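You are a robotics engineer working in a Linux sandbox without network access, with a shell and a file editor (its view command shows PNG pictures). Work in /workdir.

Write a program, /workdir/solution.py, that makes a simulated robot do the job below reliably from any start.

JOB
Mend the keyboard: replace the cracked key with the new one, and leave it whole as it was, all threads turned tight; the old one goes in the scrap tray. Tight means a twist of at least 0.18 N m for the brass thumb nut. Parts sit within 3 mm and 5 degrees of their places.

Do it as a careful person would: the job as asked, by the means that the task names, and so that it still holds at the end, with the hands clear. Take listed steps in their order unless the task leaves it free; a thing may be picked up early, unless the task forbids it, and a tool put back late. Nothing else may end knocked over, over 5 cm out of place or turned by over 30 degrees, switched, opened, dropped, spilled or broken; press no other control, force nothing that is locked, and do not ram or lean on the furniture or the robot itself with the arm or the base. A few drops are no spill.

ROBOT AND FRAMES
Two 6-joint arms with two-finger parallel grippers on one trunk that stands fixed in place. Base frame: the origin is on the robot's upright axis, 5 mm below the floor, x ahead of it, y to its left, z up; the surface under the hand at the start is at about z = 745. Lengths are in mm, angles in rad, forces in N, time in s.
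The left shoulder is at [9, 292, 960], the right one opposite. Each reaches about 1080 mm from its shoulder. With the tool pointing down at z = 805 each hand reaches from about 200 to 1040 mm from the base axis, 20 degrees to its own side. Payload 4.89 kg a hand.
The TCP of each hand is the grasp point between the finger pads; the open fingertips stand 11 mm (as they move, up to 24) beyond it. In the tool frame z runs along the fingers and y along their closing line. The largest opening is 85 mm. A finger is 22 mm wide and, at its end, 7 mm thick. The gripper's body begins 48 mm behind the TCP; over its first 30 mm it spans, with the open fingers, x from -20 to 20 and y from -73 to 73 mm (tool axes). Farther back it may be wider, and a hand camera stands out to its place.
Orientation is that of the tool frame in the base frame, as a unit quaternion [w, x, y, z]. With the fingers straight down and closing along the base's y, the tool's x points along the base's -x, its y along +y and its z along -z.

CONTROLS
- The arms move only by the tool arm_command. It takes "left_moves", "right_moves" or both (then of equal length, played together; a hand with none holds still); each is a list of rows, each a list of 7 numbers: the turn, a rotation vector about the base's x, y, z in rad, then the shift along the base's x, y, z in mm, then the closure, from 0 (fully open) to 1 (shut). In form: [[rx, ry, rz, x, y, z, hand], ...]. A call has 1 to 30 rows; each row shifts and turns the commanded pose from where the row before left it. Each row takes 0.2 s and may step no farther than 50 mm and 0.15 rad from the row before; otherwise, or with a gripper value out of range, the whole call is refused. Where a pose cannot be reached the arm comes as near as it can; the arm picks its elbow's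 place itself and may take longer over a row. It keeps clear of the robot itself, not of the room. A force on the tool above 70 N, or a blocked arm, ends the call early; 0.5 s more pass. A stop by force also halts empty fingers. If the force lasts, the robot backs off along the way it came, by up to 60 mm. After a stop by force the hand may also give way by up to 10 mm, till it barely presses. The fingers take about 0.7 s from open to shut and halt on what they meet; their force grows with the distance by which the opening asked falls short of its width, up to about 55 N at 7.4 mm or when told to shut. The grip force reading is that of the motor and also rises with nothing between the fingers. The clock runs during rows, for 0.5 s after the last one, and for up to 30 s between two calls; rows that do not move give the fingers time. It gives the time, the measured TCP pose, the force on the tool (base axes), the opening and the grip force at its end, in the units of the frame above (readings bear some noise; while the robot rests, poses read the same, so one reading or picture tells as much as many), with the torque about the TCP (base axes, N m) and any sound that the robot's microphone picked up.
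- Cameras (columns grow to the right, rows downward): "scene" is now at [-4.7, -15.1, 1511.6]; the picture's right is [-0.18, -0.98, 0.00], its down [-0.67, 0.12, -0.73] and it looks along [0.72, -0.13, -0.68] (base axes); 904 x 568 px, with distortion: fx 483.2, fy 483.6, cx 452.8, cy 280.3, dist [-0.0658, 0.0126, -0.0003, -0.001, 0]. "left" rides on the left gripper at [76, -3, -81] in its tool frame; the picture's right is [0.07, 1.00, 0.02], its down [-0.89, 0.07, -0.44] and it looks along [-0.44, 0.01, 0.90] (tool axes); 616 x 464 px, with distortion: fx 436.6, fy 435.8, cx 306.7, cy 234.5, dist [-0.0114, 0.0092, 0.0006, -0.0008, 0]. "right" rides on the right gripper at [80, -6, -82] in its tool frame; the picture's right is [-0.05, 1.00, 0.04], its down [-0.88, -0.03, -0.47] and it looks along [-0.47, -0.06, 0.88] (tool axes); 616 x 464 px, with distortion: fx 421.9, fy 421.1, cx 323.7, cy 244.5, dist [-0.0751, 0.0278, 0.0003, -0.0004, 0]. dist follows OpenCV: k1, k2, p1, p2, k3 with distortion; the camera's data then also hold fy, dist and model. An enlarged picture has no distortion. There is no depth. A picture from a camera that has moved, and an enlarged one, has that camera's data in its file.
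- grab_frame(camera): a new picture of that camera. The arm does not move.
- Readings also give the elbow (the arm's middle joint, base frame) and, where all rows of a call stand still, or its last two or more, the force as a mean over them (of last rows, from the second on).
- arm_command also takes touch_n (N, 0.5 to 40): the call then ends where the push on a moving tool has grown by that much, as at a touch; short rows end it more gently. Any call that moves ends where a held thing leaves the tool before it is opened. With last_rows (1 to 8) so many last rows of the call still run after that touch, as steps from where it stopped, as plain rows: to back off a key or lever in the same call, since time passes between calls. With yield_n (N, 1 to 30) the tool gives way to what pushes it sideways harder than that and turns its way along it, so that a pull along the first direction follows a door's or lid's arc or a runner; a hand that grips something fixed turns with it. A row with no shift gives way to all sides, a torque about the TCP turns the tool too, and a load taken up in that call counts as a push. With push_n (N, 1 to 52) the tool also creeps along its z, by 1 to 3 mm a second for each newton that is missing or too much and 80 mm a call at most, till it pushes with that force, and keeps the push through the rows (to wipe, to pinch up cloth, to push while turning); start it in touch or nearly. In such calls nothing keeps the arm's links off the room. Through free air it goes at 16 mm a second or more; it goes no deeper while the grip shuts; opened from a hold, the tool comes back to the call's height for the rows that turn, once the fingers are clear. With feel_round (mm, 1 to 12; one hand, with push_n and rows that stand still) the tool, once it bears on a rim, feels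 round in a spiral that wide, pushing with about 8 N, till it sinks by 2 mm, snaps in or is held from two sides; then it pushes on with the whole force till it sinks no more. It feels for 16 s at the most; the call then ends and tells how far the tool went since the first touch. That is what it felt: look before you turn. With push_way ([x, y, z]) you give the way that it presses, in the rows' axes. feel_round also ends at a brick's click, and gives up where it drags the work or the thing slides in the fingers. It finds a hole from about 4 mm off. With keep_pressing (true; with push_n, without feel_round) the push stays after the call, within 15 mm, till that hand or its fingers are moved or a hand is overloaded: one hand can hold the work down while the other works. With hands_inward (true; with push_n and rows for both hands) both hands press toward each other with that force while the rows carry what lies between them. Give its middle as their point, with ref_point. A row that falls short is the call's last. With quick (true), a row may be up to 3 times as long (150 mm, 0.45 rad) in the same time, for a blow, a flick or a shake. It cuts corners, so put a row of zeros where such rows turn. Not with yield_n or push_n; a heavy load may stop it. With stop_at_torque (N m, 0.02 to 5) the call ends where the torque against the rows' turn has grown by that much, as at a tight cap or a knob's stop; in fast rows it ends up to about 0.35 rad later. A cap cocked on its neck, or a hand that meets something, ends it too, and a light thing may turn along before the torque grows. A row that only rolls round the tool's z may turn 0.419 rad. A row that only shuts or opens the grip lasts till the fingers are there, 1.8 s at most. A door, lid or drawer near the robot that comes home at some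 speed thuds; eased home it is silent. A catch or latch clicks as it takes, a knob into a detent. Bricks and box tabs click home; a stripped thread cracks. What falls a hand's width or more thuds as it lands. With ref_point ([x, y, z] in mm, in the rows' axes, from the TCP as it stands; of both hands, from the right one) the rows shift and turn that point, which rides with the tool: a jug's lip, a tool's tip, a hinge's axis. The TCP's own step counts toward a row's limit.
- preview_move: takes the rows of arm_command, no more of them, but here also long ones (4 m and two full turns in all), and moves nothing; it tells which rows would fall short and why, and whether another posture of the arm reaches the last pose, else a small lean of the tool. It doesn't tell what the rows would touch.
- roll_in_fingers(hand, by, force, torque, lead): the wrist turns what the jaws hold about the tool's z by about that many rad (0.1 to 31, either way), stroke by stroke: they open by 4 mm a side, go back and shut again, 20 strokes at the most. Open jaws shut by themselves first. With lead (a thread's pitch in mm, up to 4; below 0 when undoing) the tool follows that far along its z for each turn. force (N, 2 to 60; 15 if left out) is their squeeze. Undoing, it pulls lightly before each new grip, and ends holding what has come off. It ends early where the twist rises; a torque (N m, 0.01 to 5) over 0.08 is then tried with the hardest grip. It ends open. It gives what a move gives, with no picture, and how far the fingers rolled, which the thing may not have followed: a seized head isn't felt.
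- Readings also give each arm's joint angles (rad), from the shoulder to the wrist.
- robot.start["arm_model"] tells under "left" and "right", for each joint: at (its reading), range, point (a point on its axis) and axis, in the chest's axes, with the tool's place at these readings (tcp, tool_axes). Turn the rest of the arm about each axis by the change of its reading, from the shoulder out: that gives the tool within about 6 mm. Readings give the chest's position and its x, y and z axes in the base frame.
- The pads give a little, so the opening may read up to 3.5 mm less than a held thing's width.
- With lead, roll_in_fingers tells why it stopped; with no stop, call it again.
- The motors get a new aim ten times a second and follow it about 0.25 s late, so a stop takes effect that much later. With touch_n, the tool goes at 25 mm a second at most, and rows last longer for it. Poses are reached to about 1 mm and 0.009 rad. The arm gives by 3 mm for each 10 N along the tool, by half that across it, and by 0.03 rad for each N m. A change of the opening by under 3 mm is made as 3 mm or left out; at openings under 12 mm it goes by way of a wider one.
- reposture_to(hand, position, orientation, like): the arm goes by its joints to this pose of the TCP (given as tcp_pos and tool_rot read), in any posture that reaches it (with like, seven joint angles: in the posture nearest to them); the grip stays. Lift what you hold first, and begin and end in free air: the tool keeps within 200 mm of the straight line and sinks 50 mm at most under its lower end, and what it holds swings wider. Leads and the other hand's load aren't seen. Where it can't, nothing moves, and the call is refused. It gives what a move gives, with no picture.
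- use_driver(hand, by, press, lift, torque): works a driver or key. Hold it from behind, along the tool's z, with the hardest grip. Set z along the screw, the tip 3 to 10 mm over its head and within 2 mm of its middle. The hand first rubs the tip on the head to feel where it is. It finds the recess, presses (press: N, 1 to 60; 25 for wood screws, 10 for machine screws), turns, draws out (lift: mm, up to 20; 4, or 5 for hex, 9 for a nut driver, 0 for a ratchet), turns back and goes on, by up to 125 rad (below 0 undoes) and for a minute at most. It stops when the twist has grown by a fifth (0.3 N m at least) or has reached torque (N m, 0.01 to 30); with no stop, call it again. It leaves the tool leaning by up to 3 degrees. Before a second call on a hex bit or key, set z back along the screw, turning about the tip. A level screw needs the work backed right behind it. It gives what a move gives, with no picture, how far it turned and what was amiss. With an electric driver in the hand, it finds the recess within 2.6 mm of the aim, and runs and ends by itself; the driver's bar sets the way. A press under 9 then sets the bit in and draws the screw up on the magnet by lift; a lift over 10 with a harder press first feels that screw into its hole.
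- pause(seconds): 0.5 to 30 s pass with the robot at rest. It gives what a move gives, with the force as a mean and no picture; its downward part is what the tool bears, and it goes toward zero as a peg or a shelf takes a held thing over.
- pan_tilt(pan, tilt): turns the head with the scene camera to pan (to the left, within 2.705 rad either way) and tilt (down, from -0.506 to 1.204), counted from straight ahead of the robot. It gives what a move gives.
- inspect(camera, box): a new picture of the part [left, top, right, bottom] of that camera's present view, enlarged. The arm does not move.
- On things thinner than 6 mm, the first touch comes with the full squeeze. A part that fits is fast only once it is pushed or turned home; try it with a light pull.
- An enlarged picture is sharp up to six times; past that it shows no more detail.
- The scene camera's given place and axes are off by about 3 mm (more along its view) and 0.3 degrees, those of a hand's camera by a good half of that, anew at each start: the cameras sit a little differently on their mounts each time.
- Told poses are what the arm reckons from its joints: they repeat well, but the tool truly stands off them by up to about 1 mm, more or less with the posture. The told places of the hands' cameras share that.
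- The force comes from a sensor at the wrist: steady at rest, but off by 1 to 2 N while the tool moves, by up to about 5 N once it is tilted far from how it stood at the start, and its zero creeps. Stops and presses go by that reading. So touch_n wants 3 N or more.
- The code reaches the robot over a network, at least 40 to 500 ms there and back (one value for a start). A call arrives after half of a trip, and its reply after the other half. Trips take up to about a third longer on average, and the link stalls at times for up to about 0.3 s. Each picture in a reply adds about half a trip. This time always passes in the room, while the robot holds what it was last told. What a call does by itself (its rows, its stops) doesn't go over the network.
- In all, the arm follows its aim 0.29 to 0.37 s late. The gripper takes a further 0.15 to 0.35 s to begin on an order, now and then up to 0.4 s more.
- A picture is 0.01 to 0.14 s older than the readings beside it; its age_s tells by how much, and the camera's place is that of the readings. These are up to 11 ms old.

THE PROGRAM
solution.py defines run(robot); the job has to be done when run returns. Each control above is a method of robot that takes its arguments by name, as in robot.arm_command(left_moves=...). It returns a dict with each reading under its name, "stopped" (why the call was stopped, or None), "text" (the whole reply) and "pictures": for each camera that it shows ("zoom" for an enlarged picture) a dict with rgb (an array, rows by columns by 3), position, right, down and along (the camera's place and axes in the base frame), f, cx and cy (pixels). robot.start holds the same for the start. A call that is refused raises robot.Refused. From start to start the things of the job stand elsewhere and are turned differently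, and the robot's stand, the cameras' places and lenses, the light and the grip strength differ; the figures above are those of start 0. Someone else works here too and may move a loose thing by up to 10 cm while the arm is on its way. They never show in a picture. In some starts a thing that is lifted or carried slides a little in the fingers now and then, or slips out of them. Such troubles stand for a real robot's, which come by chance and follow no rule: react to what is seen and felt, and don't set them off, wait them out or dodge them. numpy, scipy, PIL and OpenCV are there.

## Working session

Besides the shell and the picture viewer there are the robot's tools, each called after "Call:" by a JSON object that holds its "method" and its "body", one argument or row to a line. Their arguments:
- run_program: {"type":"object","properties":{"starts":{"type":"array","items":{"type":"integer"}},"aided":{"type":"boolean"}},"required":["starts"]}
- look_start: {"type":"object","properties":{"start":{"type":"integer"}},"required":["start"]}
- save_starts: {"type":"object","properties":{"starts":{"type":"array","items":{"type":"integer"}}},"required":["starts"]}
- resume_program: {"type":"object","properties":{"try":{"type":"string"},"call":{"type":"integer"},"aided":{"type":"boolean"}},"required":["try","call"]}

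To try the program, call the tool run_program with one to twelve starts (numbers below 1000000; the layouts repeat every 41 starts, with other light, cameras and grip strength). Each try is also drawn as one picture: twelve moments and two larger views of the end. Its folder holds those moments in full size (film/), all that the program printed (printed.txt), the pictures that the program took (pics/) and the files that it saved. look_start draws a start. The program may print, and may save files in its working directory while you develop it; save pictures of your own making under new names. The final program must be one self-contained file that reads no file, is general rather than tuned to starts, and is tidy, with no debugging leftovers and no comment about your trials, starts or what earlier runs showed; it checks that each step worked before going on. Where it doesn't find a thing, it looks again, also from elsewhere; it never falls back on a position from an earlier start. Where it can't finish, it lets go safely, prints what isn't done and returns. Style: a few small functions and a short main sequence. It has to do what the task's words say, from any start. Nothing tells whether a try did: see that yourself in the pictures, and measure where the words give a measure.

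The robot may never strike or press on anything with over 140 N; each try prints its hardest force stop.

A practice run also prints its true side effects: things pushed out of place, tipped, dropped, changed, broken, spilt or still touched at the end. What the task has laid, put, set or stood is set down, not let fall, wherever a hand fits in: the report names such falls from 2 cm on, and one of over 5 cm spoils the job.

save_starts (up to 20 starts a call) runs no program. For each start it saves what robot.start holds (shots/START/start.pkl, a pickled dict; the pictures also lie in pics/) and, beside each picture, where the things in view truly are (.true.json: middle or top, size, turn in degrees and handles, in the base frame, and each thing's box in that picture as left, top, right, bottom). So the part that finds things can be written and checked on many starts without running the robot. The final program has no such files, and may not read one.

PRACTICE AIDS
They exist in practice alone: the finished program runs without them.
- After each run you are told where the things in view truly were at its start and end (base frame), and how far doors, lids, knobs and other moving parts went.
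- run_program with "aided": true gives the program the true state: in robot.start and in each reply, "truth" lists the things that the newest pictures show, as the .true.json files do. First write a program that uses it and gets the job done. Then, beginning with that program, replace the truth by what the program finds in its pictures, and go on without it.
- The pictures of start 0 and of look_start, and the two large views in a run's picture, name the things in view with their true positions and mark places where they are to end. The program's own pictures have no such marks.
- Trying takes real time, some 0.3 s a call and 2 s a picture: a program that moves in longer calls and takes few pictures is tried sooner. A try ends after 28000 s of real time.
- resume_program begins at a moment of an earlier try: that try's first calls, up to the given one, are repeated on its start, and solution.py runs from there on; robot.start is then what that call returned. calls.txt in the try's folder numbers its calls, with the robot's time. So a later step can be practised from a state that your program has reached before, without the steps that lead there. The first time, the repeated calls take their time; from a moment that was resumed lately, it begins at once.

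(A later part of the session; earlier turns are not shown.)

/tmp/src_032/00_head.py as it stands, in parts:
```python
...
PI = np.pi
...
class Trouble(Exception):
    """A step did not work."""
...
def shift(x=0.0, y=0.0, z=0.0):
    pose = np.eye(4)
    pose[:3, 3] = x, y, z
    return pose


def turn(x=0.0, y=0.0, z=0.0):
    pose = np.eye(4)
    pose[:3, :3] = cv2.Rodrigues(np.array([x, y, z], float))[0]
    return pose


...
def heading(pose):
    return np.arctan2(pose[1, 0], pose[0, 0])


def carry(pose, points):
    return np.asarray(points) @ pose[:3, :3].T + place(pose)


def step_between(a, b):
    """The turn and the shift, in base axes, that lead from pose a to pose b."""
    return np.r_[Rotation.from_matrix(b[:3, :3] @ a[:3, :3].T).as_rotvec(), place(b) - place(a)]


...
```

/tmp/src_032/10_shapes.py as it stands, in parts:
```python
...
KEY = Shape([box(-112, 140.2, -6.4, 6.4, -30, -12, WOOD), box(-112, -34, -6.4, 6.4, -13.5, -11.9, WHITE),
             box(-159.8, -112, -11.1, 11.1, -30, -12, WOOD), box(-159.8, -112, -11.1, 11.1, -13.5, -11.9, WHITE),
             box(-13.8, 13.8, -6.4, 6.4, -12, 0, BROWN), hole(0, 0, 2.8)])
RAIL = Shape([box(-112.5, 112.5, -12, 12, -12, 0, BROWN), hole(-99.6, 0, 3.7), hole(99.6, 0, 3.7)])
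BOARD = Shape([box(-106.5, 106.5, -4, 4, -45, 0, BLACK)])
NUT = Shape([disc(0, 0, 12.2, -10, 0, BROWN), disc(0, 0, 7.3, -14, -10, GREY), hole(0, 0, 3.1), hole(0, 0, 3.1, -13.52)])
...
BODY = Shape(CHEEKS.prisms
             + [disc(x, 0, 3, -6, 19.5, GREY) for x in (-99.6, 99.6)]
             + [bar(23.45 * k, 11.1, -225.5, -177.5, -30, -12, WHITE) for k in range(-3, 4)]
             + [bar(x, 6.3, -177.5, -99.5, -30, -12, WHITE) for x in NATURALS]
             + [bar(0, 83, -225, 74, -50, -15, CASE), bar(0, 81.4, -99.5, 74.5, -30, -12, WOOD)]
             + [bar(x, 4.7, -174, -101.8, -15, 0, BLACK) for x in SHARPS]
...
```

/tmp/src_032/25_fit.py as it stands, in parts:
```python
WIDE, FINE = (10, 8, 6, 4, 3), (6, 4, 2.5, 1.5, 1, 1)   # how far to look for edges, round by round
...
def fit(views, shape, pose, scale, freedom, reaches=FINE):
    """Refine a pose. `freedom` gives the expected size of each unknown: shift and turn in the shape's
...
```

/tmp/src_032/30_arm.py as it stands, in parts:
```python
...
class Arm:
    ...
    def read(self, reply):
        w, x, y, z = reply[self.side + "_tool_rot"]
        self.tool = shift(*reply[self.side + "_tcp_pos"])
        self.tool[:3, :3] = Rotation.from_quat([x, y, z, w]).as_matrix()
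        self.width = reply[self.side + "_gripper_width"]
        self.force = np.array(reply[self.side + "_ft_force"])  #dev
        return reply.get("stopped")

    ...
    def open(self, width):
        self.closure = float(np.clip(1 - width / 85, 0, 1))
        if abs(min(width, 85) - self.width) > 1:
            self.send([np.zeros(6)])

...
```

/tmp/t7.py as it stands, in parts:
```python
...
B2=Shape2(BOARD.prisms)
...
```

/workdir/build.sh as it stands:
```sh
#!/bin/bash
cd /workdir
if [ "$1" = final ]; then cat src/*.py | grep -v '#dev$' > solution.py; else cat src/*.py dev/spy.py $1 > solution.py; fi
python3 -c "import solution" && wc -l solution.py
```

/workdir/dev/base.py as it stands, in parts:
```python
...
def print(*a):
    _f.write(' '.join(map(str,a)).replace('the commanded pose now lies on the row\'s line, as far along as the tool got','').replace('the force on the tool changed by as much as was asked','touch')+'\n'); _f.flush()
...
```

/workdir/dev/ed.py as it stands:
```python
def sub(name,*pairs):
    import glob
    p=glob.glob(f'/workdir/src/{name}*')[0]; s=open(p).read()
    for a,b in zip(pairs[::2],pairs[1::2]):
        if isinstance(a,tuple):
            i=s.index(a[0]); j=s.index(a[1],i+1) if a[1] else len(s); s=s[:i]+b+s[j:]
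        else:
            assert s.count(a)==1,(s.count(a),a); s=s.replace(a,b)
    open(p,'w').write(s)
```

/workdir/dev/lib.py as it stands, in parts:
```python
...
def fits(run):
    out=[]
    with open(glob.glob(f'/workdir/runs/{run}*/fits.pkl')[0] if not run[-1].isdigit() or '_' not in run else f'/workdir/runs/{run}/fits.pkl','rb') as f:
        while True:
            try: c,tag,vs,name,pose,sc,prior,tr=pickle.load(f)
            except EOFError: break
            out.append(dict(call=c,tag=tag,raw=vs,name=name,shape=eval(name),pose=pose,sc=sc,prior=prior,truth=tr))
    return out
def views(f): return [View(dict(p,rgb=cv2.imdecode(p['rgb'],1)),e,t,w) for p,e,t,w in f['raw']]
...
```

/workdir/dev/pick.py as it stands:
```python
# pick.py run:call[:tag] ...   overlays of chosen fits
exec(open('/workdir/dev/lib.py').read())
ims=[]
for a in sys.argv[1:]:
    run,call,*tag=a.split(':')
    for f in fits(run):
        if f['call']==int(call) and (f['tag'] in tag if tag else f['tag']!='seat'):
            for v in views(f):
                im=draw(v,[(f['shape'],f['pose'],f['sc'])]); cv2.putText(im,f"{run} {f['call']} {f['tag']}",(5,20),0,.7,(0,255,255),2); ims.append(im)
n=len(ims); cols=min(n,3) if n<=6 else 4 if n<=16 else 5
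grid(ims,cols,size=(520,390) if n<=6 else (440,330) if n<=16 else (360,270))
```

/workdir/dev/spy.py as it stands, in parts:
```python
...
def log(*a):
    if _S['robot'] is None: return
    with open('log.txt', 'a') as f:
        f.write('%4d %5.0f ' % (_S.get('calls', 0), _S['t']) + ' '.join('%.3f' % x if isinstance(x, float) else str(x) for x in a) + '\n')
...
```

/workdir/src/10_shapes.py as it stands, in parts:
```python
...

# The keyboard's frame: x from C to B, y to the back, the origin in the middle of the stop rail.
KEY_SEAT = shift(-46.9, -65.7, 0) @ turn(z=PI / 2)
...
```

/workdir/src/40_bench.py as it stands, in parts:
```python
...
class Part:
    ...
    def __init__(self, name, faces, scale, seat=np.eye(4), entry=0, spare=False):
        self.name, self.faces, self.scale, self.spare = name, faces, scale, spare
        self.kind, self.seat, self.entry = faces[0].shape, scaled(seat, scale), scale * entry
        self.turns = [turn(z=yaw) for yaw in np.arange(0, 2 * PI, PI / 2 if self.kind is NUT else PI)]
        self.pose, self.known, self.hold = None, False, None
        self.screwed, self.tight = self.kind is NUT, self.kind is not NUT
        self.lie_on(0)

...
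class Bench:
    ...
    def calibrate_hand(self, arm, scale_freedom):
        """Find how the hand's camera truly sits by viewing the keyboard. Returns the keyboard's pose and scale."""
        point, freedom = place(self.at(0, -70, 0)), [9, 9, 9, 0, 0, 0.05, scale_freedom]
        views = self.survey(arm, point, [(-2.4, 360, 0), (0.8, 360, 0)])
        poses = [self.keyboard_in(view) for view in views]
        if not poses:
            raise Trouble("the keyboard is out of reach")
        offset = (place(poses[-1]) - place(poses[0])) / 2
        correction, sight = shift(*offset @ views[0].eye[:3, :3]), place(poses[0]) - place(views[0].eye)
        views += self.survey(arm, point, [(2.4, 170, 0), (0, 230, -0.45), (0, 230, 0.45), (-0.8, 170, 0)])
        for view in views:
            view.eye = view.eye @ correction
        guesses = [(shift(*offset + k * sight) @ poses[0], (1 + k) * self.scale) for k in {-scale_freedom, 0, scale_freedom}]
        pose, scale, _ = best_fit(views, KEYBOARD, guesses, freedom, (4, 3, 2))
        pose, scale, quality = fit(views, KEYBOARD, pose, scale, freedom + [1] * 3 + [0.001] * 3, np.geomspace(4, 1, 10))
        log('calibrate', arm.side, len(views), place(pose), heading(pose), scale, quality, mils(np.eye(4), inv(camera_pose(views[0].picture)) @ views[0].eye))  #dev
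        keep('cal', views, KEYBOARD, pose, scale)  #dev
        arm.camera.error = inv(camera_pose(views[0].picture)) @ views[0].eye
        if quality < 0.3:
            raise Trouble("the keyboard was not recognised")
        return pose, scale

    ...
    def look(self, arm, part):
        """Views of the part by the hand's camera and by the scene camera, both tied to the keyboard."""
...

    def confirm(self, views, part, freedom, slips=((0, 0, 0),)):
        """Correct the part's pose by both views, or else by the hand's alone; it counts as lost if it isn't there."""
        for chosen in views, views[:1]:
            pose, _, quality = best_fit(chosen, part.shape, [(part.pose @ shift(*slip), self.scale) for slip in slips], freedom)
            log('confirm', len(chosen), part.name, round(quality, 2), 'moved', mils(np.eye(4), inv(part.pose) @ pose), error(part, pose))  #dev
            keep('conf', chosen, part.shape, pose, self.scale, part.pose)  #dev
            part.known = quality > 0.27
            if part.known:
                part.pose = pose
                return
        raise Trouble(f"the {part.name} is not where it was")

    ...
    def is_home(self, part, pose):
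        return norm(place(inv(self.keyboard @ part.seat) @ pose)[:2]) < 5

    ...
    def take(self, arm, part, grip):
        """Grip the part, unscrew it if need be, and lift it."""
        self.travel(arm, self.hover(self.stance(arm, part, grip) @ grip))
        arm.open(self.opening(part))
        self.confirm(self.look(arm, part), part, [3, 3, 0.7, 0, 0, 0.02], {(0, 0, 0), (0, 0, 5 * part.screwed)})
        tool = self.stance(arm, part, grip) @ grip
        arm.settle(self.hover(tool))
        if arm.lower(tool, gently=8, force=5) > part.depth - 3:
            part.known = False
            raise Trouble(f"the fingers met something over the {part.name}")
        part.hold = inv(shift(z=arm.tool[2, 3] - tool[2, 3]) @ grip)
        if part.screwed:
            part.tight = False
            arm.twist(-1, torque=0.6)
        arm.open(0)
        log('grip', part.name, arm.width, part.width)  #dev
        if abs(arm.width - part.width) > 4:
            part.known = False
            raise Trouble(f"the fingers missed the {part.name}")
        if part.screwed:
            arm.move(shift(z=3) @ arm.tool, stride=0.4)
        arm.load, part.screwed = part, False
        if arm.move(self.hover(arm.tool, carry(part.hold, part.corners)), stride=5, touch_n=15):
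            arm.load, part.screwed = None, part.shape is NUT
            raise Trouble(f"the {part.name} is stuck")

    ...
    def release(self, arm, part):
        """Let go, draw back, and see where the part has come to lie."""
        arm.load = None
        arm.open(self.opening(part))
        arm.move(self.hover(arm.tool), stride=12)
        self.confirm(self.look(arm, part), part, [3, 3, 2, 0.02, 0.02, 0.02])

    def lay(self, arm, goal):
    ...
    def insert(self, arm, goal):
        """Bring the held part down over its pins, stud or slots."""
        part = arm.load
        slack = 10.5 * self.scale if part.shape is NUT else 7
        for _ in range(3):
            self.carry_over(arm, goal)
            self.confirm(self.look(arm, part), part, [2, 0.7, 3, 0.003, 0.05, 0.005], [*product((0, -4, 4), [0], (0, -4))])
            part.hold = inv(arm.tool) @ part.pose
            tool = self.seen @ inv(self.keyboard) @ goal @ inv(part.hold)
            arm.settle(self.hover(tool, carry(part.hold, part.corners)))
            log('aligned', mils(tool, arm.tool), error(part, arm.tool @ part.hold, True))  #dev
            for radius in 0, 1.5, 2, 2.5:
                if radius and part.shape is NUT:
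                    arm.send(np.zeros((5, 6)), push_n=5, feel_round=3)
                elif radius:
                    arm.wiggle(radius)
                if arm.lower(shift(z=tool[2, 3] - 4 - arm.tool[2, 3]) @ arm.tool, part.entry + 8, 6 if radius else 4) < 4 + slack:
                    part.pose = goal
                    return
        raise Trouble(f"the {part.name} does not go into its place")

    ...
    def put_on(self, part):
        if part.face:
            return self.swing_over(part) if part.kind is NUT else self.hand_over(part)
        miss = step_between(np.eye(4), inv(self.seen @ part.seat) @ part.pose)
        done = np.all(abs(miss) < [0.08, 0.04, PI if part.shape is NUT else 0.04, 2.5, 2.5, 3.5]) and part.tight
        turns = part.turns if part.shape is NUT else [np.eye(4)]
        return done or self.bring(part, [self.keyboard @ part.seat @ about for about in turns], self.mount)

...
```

```bash
cd /workdir && cat > /tmp/t8.py <<'E'
exec(open('/tmp/t7.py').read().split('for run in')[0])
SL=[shift(x,0,z) for x,z in product((0,-4,4),(0,-4))]; TI=[shift(z=z)@turn(y=k*z/100) for z in (5,10) for k in(-1,0,1)]
NM=dict(BOARD='name',RAIL='rail',KEY='new',NUT='thumb')
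for run in sys.argv[1:]:
    F=fits(run); kb=[f for f in F if f['tag']=='cal'][0]['pose']
    L=open(f'/workdir/runs/{run}/log.txt').read().split('\n')
    mounted=[int(l.split()[0]) for l in L if ' mounted ' in l]
    held=[]; c=0
    for l in L:
        if ' confirm ' in l: c=int(l.split()[0])
        if ' aligned ' in l: held.append(c)
    out=[]
    for f in F:
        if f['tag']=='seat': seen=f['pose']
        if f['tag']=='conf' and len(f['raw'])==2 and f['call'] in mounted+held:
            vs=views(f); h=f['call'] in held
            if run=='035_start300':
                vs[1].eye=shift(*carry(turn(z=heading(kb)),[0,-13,2]))@vs[1].eye; fit(vs[1:],BODY,seen,f['sc'],[0]*7+[1.5,1.5],FINE[1:])
            t=[t for t in f['truth'] if NM[f['name']] in t['name']]
            if not t: continue
            for S in [f['shape']]+[B2]*(f['name']=='BOARD'):
                R=[fit(vs,S,f['prior']@x,f['sc'],[2,.7,3,.003,.05,.005] if h else [3,3,2,.02,.02,.02]) for x in SL+TI]
                def err(r):
                    c=carry(r[0],f['sc']*S.corners.mean(0)); return min(((c-x['centre'])@r[0][:3,:3] for x in t),key=norm).round(1)
                old=max(R[:6 if h else 1],key=lambda r:r[2]); new=max(R,key=lambda r:r[2])
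                off=lambda p:'' if h else 'OFF'*bool(np.any(abs(step_between(np.eye(4),inv(seen@inv(kb)@f['prior'])@p))>[.08,.04,4 if S is NUT else .04,2.5,2.5,3.5]))
                if norm(err(new)-err(old))>1 or norm(err(new))>3 or off(new[0]):
                    print(run,f['call'],'H' if h else 'M',f['name'],'B2'*(S is B2),'%.2f'%old[2],err(old),off(old[0]),'-> %.2f'%new[2],err(new),off(new[0]),flush=True)
E
ls runs | grep -E '^0(22|28|29|30|31|35)_' | OMP_NUM_THREADS=1 timeout 570 xargs -P 2 -n 5 python3 /tmp/t8.py | sort
```

```text
022_start11 194 M NUT  0.70 [-0.1 -0.4  0.5]  -> 0.73 [-0.3 -0.5  0.6] OFF
022_start13 186 H NUT  0.65 [-0.2  0.   1.6]  -> 0.73 [-0.8 -0.8  2.7] 
022_start13 197 M NUT  0.66 [0.1 0.7 1.5]  -> 0.69 [-0.3  0.7  1.7] OFF
022_start13 218 M NUT  0.61 [0.6 0.6 1.4]  -> 0.66 [0.3 0.5 1.6] OFF
022_start2 222 M NUT  0.69 [-0.8 -0.2  2.1]  -> 0.70 [-1.4 -0.6  2.8] OFF
022_start2 232 H BOARD  0.54 [ 0.6  0.2 -0.2]  -> 0.58 [-0.4  0.2  0.6] 
022_start5 212 M NUT  0.65 [ 0.6 -0.6  2.1]  -> 0.67 [ 0.8 -0.7  2.3] OFF
022_start6 200 M NUT  0.57 [-0.2  0.3  1.3]  -> 0.62 [-0.6  0.2  1.5] OFF
022_start6 218 M NUT  0.50 [0.  0.4 0.3]  -> 0.54 [-0.5  0.5  1.3] 
022_start8 214 M NUT  0.54 [ 0.4  0.3 -0. ]  -> 0.58 [0.2 0.2 0.2] OFF
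028_start14 203 H RAIL  0.36 [ 0.5 -0.   0.2]  -> 0.38 [ 0.3 -0.1  1.9] 
028_start14 217 H RAIL  0.36 [0.8 0.8 0. ]  -> 0.37 [0.2 0.8 1.5] 
028_start14 233 H RAIL  0.37 [ 0.3 -0.1  0.3]  -> 0.38 [ 0.3 -0.2  1.8] 
028_start14 288 M NUT  0.73 [-0.3  0.4  0.5]  -> 0.74 [-0.6  0.3  0.6] OFF
028_start18 330 M BOARD B2 0.49 [ 0.2 -1.  -1. ]  -> 0.54 [-0.8  1.   1. ] 
028_start19 277 M NUT  0.63 [-0.4  0.7  2.4] OFF -> 0.63 [-0.4  0.7  2.4] OFF
028_start19 372 M BOARD B2 0.38 [ 1.4 -1.3 -0.2]  -> 0.42 [-0.  -1.4 -0.3] 
028_start7 293 H BOARD  0.57 [-0.3 -0.2  0.2]  -> 0.58 [ 0.2 -0.1  1.5] 
029_start41 237 M NUT  0.52 [-1.6  1.4  0.7]  -> 0.55 [-1.8  2.2  1.4] OFF
029_start41 257 M NUT  0.65 [-0.4 -0.5  0.2]  -> 0.67 [-0.8 -0.4  0.3] OFF
029_start42 343 M BOARD  0.46 [ 0.2 -1.7  0. ]  -> 0.47 [-0.  -0.5 -0.1] 
029_start43 266 M NUT  0.52 [ 0.4 -0.7  1.7]  -> 0.56 [-0.1 -1.1  2.2] OFF
029_start43 289 M NUT  0.49 [0.6 0.  0.1]  -> 0.56 [-0.1 -0.4  1.1] OFF
029_start46 224 H NUT  0.66 [-0.5  0.2 -0.9]  -> 0.67 [-0.7  0.9  0.1] 
029_start46 258 M NUT  0.66 [-0.8 -0.5 -0.3]  -> 0.67 [-1.1 -0.5 -0.2] OFF
029_start46 312 M BOARD  0.46 [-3.9  0.5 -2. ] OFF -> 0.75 [-0.4  0.3 -1.9] 
029_start46 330 M BOARD  0.49 [-4.   0.2 -2.2] OFF -> 0.73 [-0.1 -0.1 -1.7] 
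029_start46 351 M BOARD  0.47 [-4.8  0.5 -2. ] OFF -> 0.75 [-0.7  0.5 -2.1] 
029_start46 376 M BOARD  0.46 [-4.6  1.  -2. ]  -> 0.71 [-0.2  1.2 -2.4] 
031_start51 306 M BOARD B2 0.53 [ 0.3 -0.5  0.5]  -> 0.54 [-0.2  0.7 -1.1] 
031_start53 258 H NUT  0.61 [-0.7 -0.3  3.1]  -> 0.61 [-0.7 -0.3  3.1] 
031_start53 271 M NUT  0.52 [-0.4  0.3  2. ]  -> 0.53 [-0.9  0.3  2.2] OFF
031_start57 372 H KEY  0.72 [ -1.  205.3  96.9]  -> 0.72 [ -1.2 205.4  96.8] 
031_start57 378 M KEY  0.71 [  0.3 206.4  27.2]  -> 0.71 [  0.4 206.4  27.3] 
031_start57 388 H RAIL  0.70 [ 1.4 -0.8 41. ]  -> 0.70 [ 1.4 -0.8 41. ] 
035_start21 197 M NUT  0.79 [0.2 0.3 1.2]  -> 0.82 [-0.1  0.1  1.4] OFF
035_start21 220 M NUT  0.65 [0.1 0.2 2.5]  -> 0.68 [-0.2  0.1  2.7] OFF
035_start300 188 H NUT  0.69 [-1.   0.6 -0.2]  -> 0.69 [-0.1  0.1  0.5] 
035_start300 200 M NUT  0.61 [-0.4  0.8  0.6]  -> 0.61 [-1.   0.8  1.1] OFF
035_start300 244 H BOARD  0.39 [ 3.5  0.6 -2.6]  -> 0.55 [-0.1  0.6  1.1] 
035_start300 244 H BOARD B2 0.42 [ 3.8  0.6 -1.9]  -> 0.56 [-0.1  0.7  1.1] 
035_start300 259 M BOARD  0.43 [ 0.3  0.5 -5.8]  -> 0.64 [ 0.4  1.  -1.6] OFF
035_start300 259 M BOARD B2 0.39 [ 0.3  0.6 -6.3]  -> 0.68 [-0.3  1.  -1.3] OFF
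035_start301 260 M BOARD B2 0.50 [ 0.4  0.9 -2.6]  -> 0.54 [ 0.3  1.  -2.9] 
035_start302 258 M BOARD  0.51 [ 0.  -1.4 -1.2]  -> 0.56 [-0.  -2.3 -2. ] 
035_start62 225 M NUT  0.75 [-0.6  0.   0.3]  -> 0.77 [-0.8 -0.4  0.7] OFF
035_start62 246 M NUT  0.58 [-0.4  0.2  1.7]  -> 0.61 [-0.9 -0.1  2.2] OFF
035_start62 267 M BOARD B2 0.41 [-2.   0.  -1.6]  -> 0.49 [-1.8 -0.6 -0.8] 
035_start63 234 M NUT  0.63 [-0.5  0.   1.5]  -> 0.64 [-0.9  0.2  1.7] OFF
035_start65 212 M NUT  0.66 [ 0.  -0.3 -0.4]  -> 0.70 [-0.4 -0.6 -0.3] OFF
035_start65 233 M NUT  0.63 [-0.8  0.1 -0.4]  -> 0.64 [-1.1  0.2 -0.1] OFF
```

```bash
cd /workdir && python3 - <<'E'
exec(open('/workdir/dev/ed.py').read())
sub('10','''# The keyboard's frame:''','''# The ways a part may have slid in the fingers or be stuck over its seat.
SLIDES = [shift(x, 0, z) for x, z in product((0, -4, 4), (0, -4))] + [shift(z=5), shift(z=10)]
TILTS = [shift(z=z) @ turn(y=way * z / 100) for z, way in product((5, 10), (-1, 1))]

# The keyboard's frame:''')
sub('40','''        self.pose, self.known, self.hold = None''','''        self.upsets = SLIDES if self.kind is NUT else SLIDES + TILTS
        self.pose, self.known, self.hold = None''',
'freedom, slips=((0, 0, 0),)):','freedom, upsets=(shift(),)):',
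'[(part.pose @ shift(*slip), self.scale) for slip in slips]','[(part.pose @ upset, self.scale) for upset in upsets]',
'{(0, 0, 0), (0, 0, 5 * part.screwed)})','[shift(), shift(z=5 * part.screwed)])',
'[*product((0, -4, 4), [0], (0, -4))])','part.upsets)',
'''        self.confirm(self.look(arm, part), part, [3, 3, 2, 0.02, 0.02, 0.02])
''','''        upsets = part.upsets if self.is_home(part, part.pose) else [shift()]
        self.confirm(self.look(arm, part), part, [3, 3, 2, 0.02, 0.02, 0.02], upsets)
''',
'''        done = np.all(abs(miss) < [0.08, 0.04, PI if part.shape is NUT else 0.04, 2.5, 2.5, 3.5]) and part.tight
''','''        angles = [0.08, 0.08, PI] if part.shape is NUT else [0.08, 0.04, 0.04]
        done = np.all(abs(miss) < [*angles, 2.5, 2.5, 3.5]) and part.tight
''','''        if quality < 0.3:
            raise Trouble("the keyboard was not recognised")''','''        if quality < 0.35:
            raise Trouble("the keyboard was not recognised")''')
E
./build.sh; sed -i 's/for x in SL+TI\]/for x in SLIDES]/; s/and f\[.call.\] in mounted+held:/and f["call"] in mounted+held and f["name"]=="NUT":/; s/>\[.08,.04,4/>[.08,.08,4/' /tmp/t8.py
ls runs | grep -E '^0(22|28|29|30|31|35)_' | OMP_NUM_THREADS=1 timeout 570 xargs -P 2 -n 5 python3 /tmp/t8.py | sort
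python3 - <<'E'
import glob,re,numpy as np
D={}
for f in sorted(glob.glob('/workdir/runs/0[23]*/log.txt')):
    if f.split('/')[-2][:3] not in('022','028','029','030','031','035'): continue
    for l in open(f):
        if ' mounted ' in l: D.setdefault(l.split()[3],[]).append([float(x) for x in l[l.index('[')+1:l.index(']')].split()])
np.set_printoptions(precision=1,suppress=True,linewidth=200)
for k,v in D.items(): print(k,len(v)); print(np.sort(abs(np.array(v)),axis=0)[-4:].T)
E
sed -n '/^ 16[0-9]/,/^ 18[0-9]/p' runs/035_start302/log.txt | grep -vE 'travel' | head -20| cut -c1-150; grep -B8 -A14 TROUBLE runs/035_start303/log.txt | grep -v travel | cut -c1-150
```

```text
1163 solution.py
022_start6 218 M NUT  0.50 [0.  0.4 0.3]  -> 0.54 [-0.5  0.5  1.3] 
028_start19 277 M NUT  0.63 [-0.4  0.7  2.4] OFF -> 0.63 [-0.4  0.7  2.4] OFF
029_start43 289 M NUT  0.49 [0.6 0.  0.1]  -> 0.55 [ 0.1 -0.4  1.2] 
031_start53 258 H NUT  0.61 [-0.7 -0.3  3.1]  -> 0.61 [-0.7 -0.3  3.1] 
new 35
[[10.9 14.8 16.3 16.7]
 [18.  18.1 18.4 22.8]
 [ 4.   7.1  8.9  9.7]
 [ 0.5  0.6  0.7  0.8]
 [ 0.4  0.4  0.4  0.4]
 [ 1.1  1.2  1.5  1.7]]
stop 33
[[ 9.7 10.1 10.7 11.3]
 [ 4.9  5.5  5.6  9.2]
 [ 2.7  2.9  3.2  3.3]
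 [ 0.7  0.8  0.8  0.9]
 [ 0.7  0.7  0.7  1. ]
 [ 0.4  0.4  0.4  1. ]]
thumb 60
[[  10.8   12.    18.9   21.5]
 [  12.4   13.4   13.7   14.3]
 [1570.7 3136.5 3139.6 3140. ]
 [   0.5    0.5    0.7    0.7]
 [   1.4    1.4    1.4    2.6]
 [   1.7    1.8    1.9    2.5]]
name 32
[[47.9 49.2 53.7 55.4]
 [13.2 13.7 14.3 17.6]
 [10.8 11.5 11.8 12.3]
 [ 2.5  2.5  2.5  2.5]
 [ 0.9  0.9  1.   1.1]
 [ 2.6  2.6  2.7  2.7]]
 160   837 lower 1.200 [-1.   0.8  0.8] 34.100
 161   839 grip stop rail 25.600 25.530
 165   849 look [ 0.   0.  -0.6 -0.3 -0.  -0.6] [0.2 0.4 0. ]
 165   849 confirm 2 stop rail 0.250 moved [ 0.3  8.6 -1.6  1.5  0.1 -1.4] ERR [66.2  0.4 -0.1] tilt 0
 165   849 confirm 1 stop rail 0.000 moved [ 0.   0.7 -2.3 -4.   0.2 -2.3] ERR [60.7  0.5 -1.5] tilt 0
 165   849 !! TROUBLE the stop rail is not where it was
 167   856 lower 10.100 [-1.   0.4  0.3] 25.600
 171   860 look [ 0.   0.  -1.6  0.2  0.5 -0.6] [-0.3  0.6  0. ]
 171   860 confirm 2 stop rail 0.210 moved [ 4.  41.6 -0.5  1.6  1.  -3.9] ERR [65.5  0.3  0. ] tilt 3
 171   860 confirm 1 stop rail 0.180 moved [-0.2 -1.2 -2.5  0.2  0.9 -1. ] ERR [64.3  0.3  0.1] tilt 3
 171   860 !! TROUBLE the stop rail is not where it was
 178   876 spotted stop rail 3 face 0 [-62.5  49.1   5. ] -0.001 0.49 0.33 ERR [ 1.3  0.3 -0. ] tilt 3
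 178   876 == bring stop rail right lean [ 0.  0. -0.] to [0.  0.  6.4]
 182   888 look [ 0.   0.  -0.1  0.1  0.6 -0.5] [-0.1  0.8  0. ]
 151   806 spotted new key 3 face 0 [159.5 -89.9 -29.1] -1.606 0.64 0.24 0.15 ERR [-1.8 -1.2  0.4] tilt 16
 151   806 == bring new key left lean [-0.1  0.   0. ] to [37.2 47.8 25.5]
 155   822 look [0.  0.  0.6 0.4 0.9 0.8] [ 0.9 -0.2  0. ]
 155   822 confirm 2 new key 0.500 moved [-0.  -0.   0.9  0.5 -0.1 -0.6] ERR [-1.3 -1.3 -0.2] tilt 16
 156   828 lower 15.500 [ 0.3  0.9 -0.5] 21.100
 156   828 !! TROUBLE the fingers met something over the new key
 164   847 spotted new key 3 face 0 [159.2 -90.4 -29.5] -1.593 0.64 0.32 0.17 ERR [-2.4 -0.9  0.1] tilt 17
 164   847 == bring new key left lean [-0.1  0.   0. ] to [37.2 47.8 25.5]
 168   885 look [ 0.   0.  -1.3  0.4  0.9  0.9] [ 1.  -0.2  0. ]
 168   885 confirm 2 new key 0.490 moved [ 0.  -0.   1.7  0.6 -0.1 -0.6] ERR [-1.8 -1.  -0.5] tilt 17
 170   894 lower -0.200 [-0.3  0.8 -0.1] 21.100
 171   896 grip new key 14.000 13.598
 174   910 lower 10.400 [-0.1  0.8  1.1] 13.600
 178   914 look [0.  0.  0.2 0.7 0.7 0.8] [ 0.7 -0.   0. ]
 178   914 confirm 2 new key 0.480 moved [13.   1.   2.7 -0.2  0.4  1.4] ERR [-0.7 -0.3  1. ] tilt 0
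```

```bash
cd /workdir && grep -E 'confirm.*stop rail' runs/035_start302/log.txt | head -4 | cut -c1-150;  python3 dev/pick.py 035_start302:158 035_start302:159 035_start302:165 035_start302:171
```

```text
  90   674 confirm 2 stop rail 0.510 moved [ 0.   0.   0.1 -0.1  0.9 -0.4] ERR [ 0.6  0.5 -0.1] tilt 0
 100   702 confirm 2 stop rail 0.550 moved [11.4 -2.9 -2.   3.1  0.4  0.7] ERR [2.8 0.5 0.7] tilt 0
 158   829 confirm 2 stop rail 0.480 moved [ 0.   0.   0.1 -0.  -0.  -0. ] ERR [2.8 0.5 0.7] tilt 0
 165   849 confirm 2 stop rail 0.250 moved [ 0.3  8.6 -1.6  1.5  0.1 -1.4] ERR [66.2  0.4 -0.1] tilt 0
```

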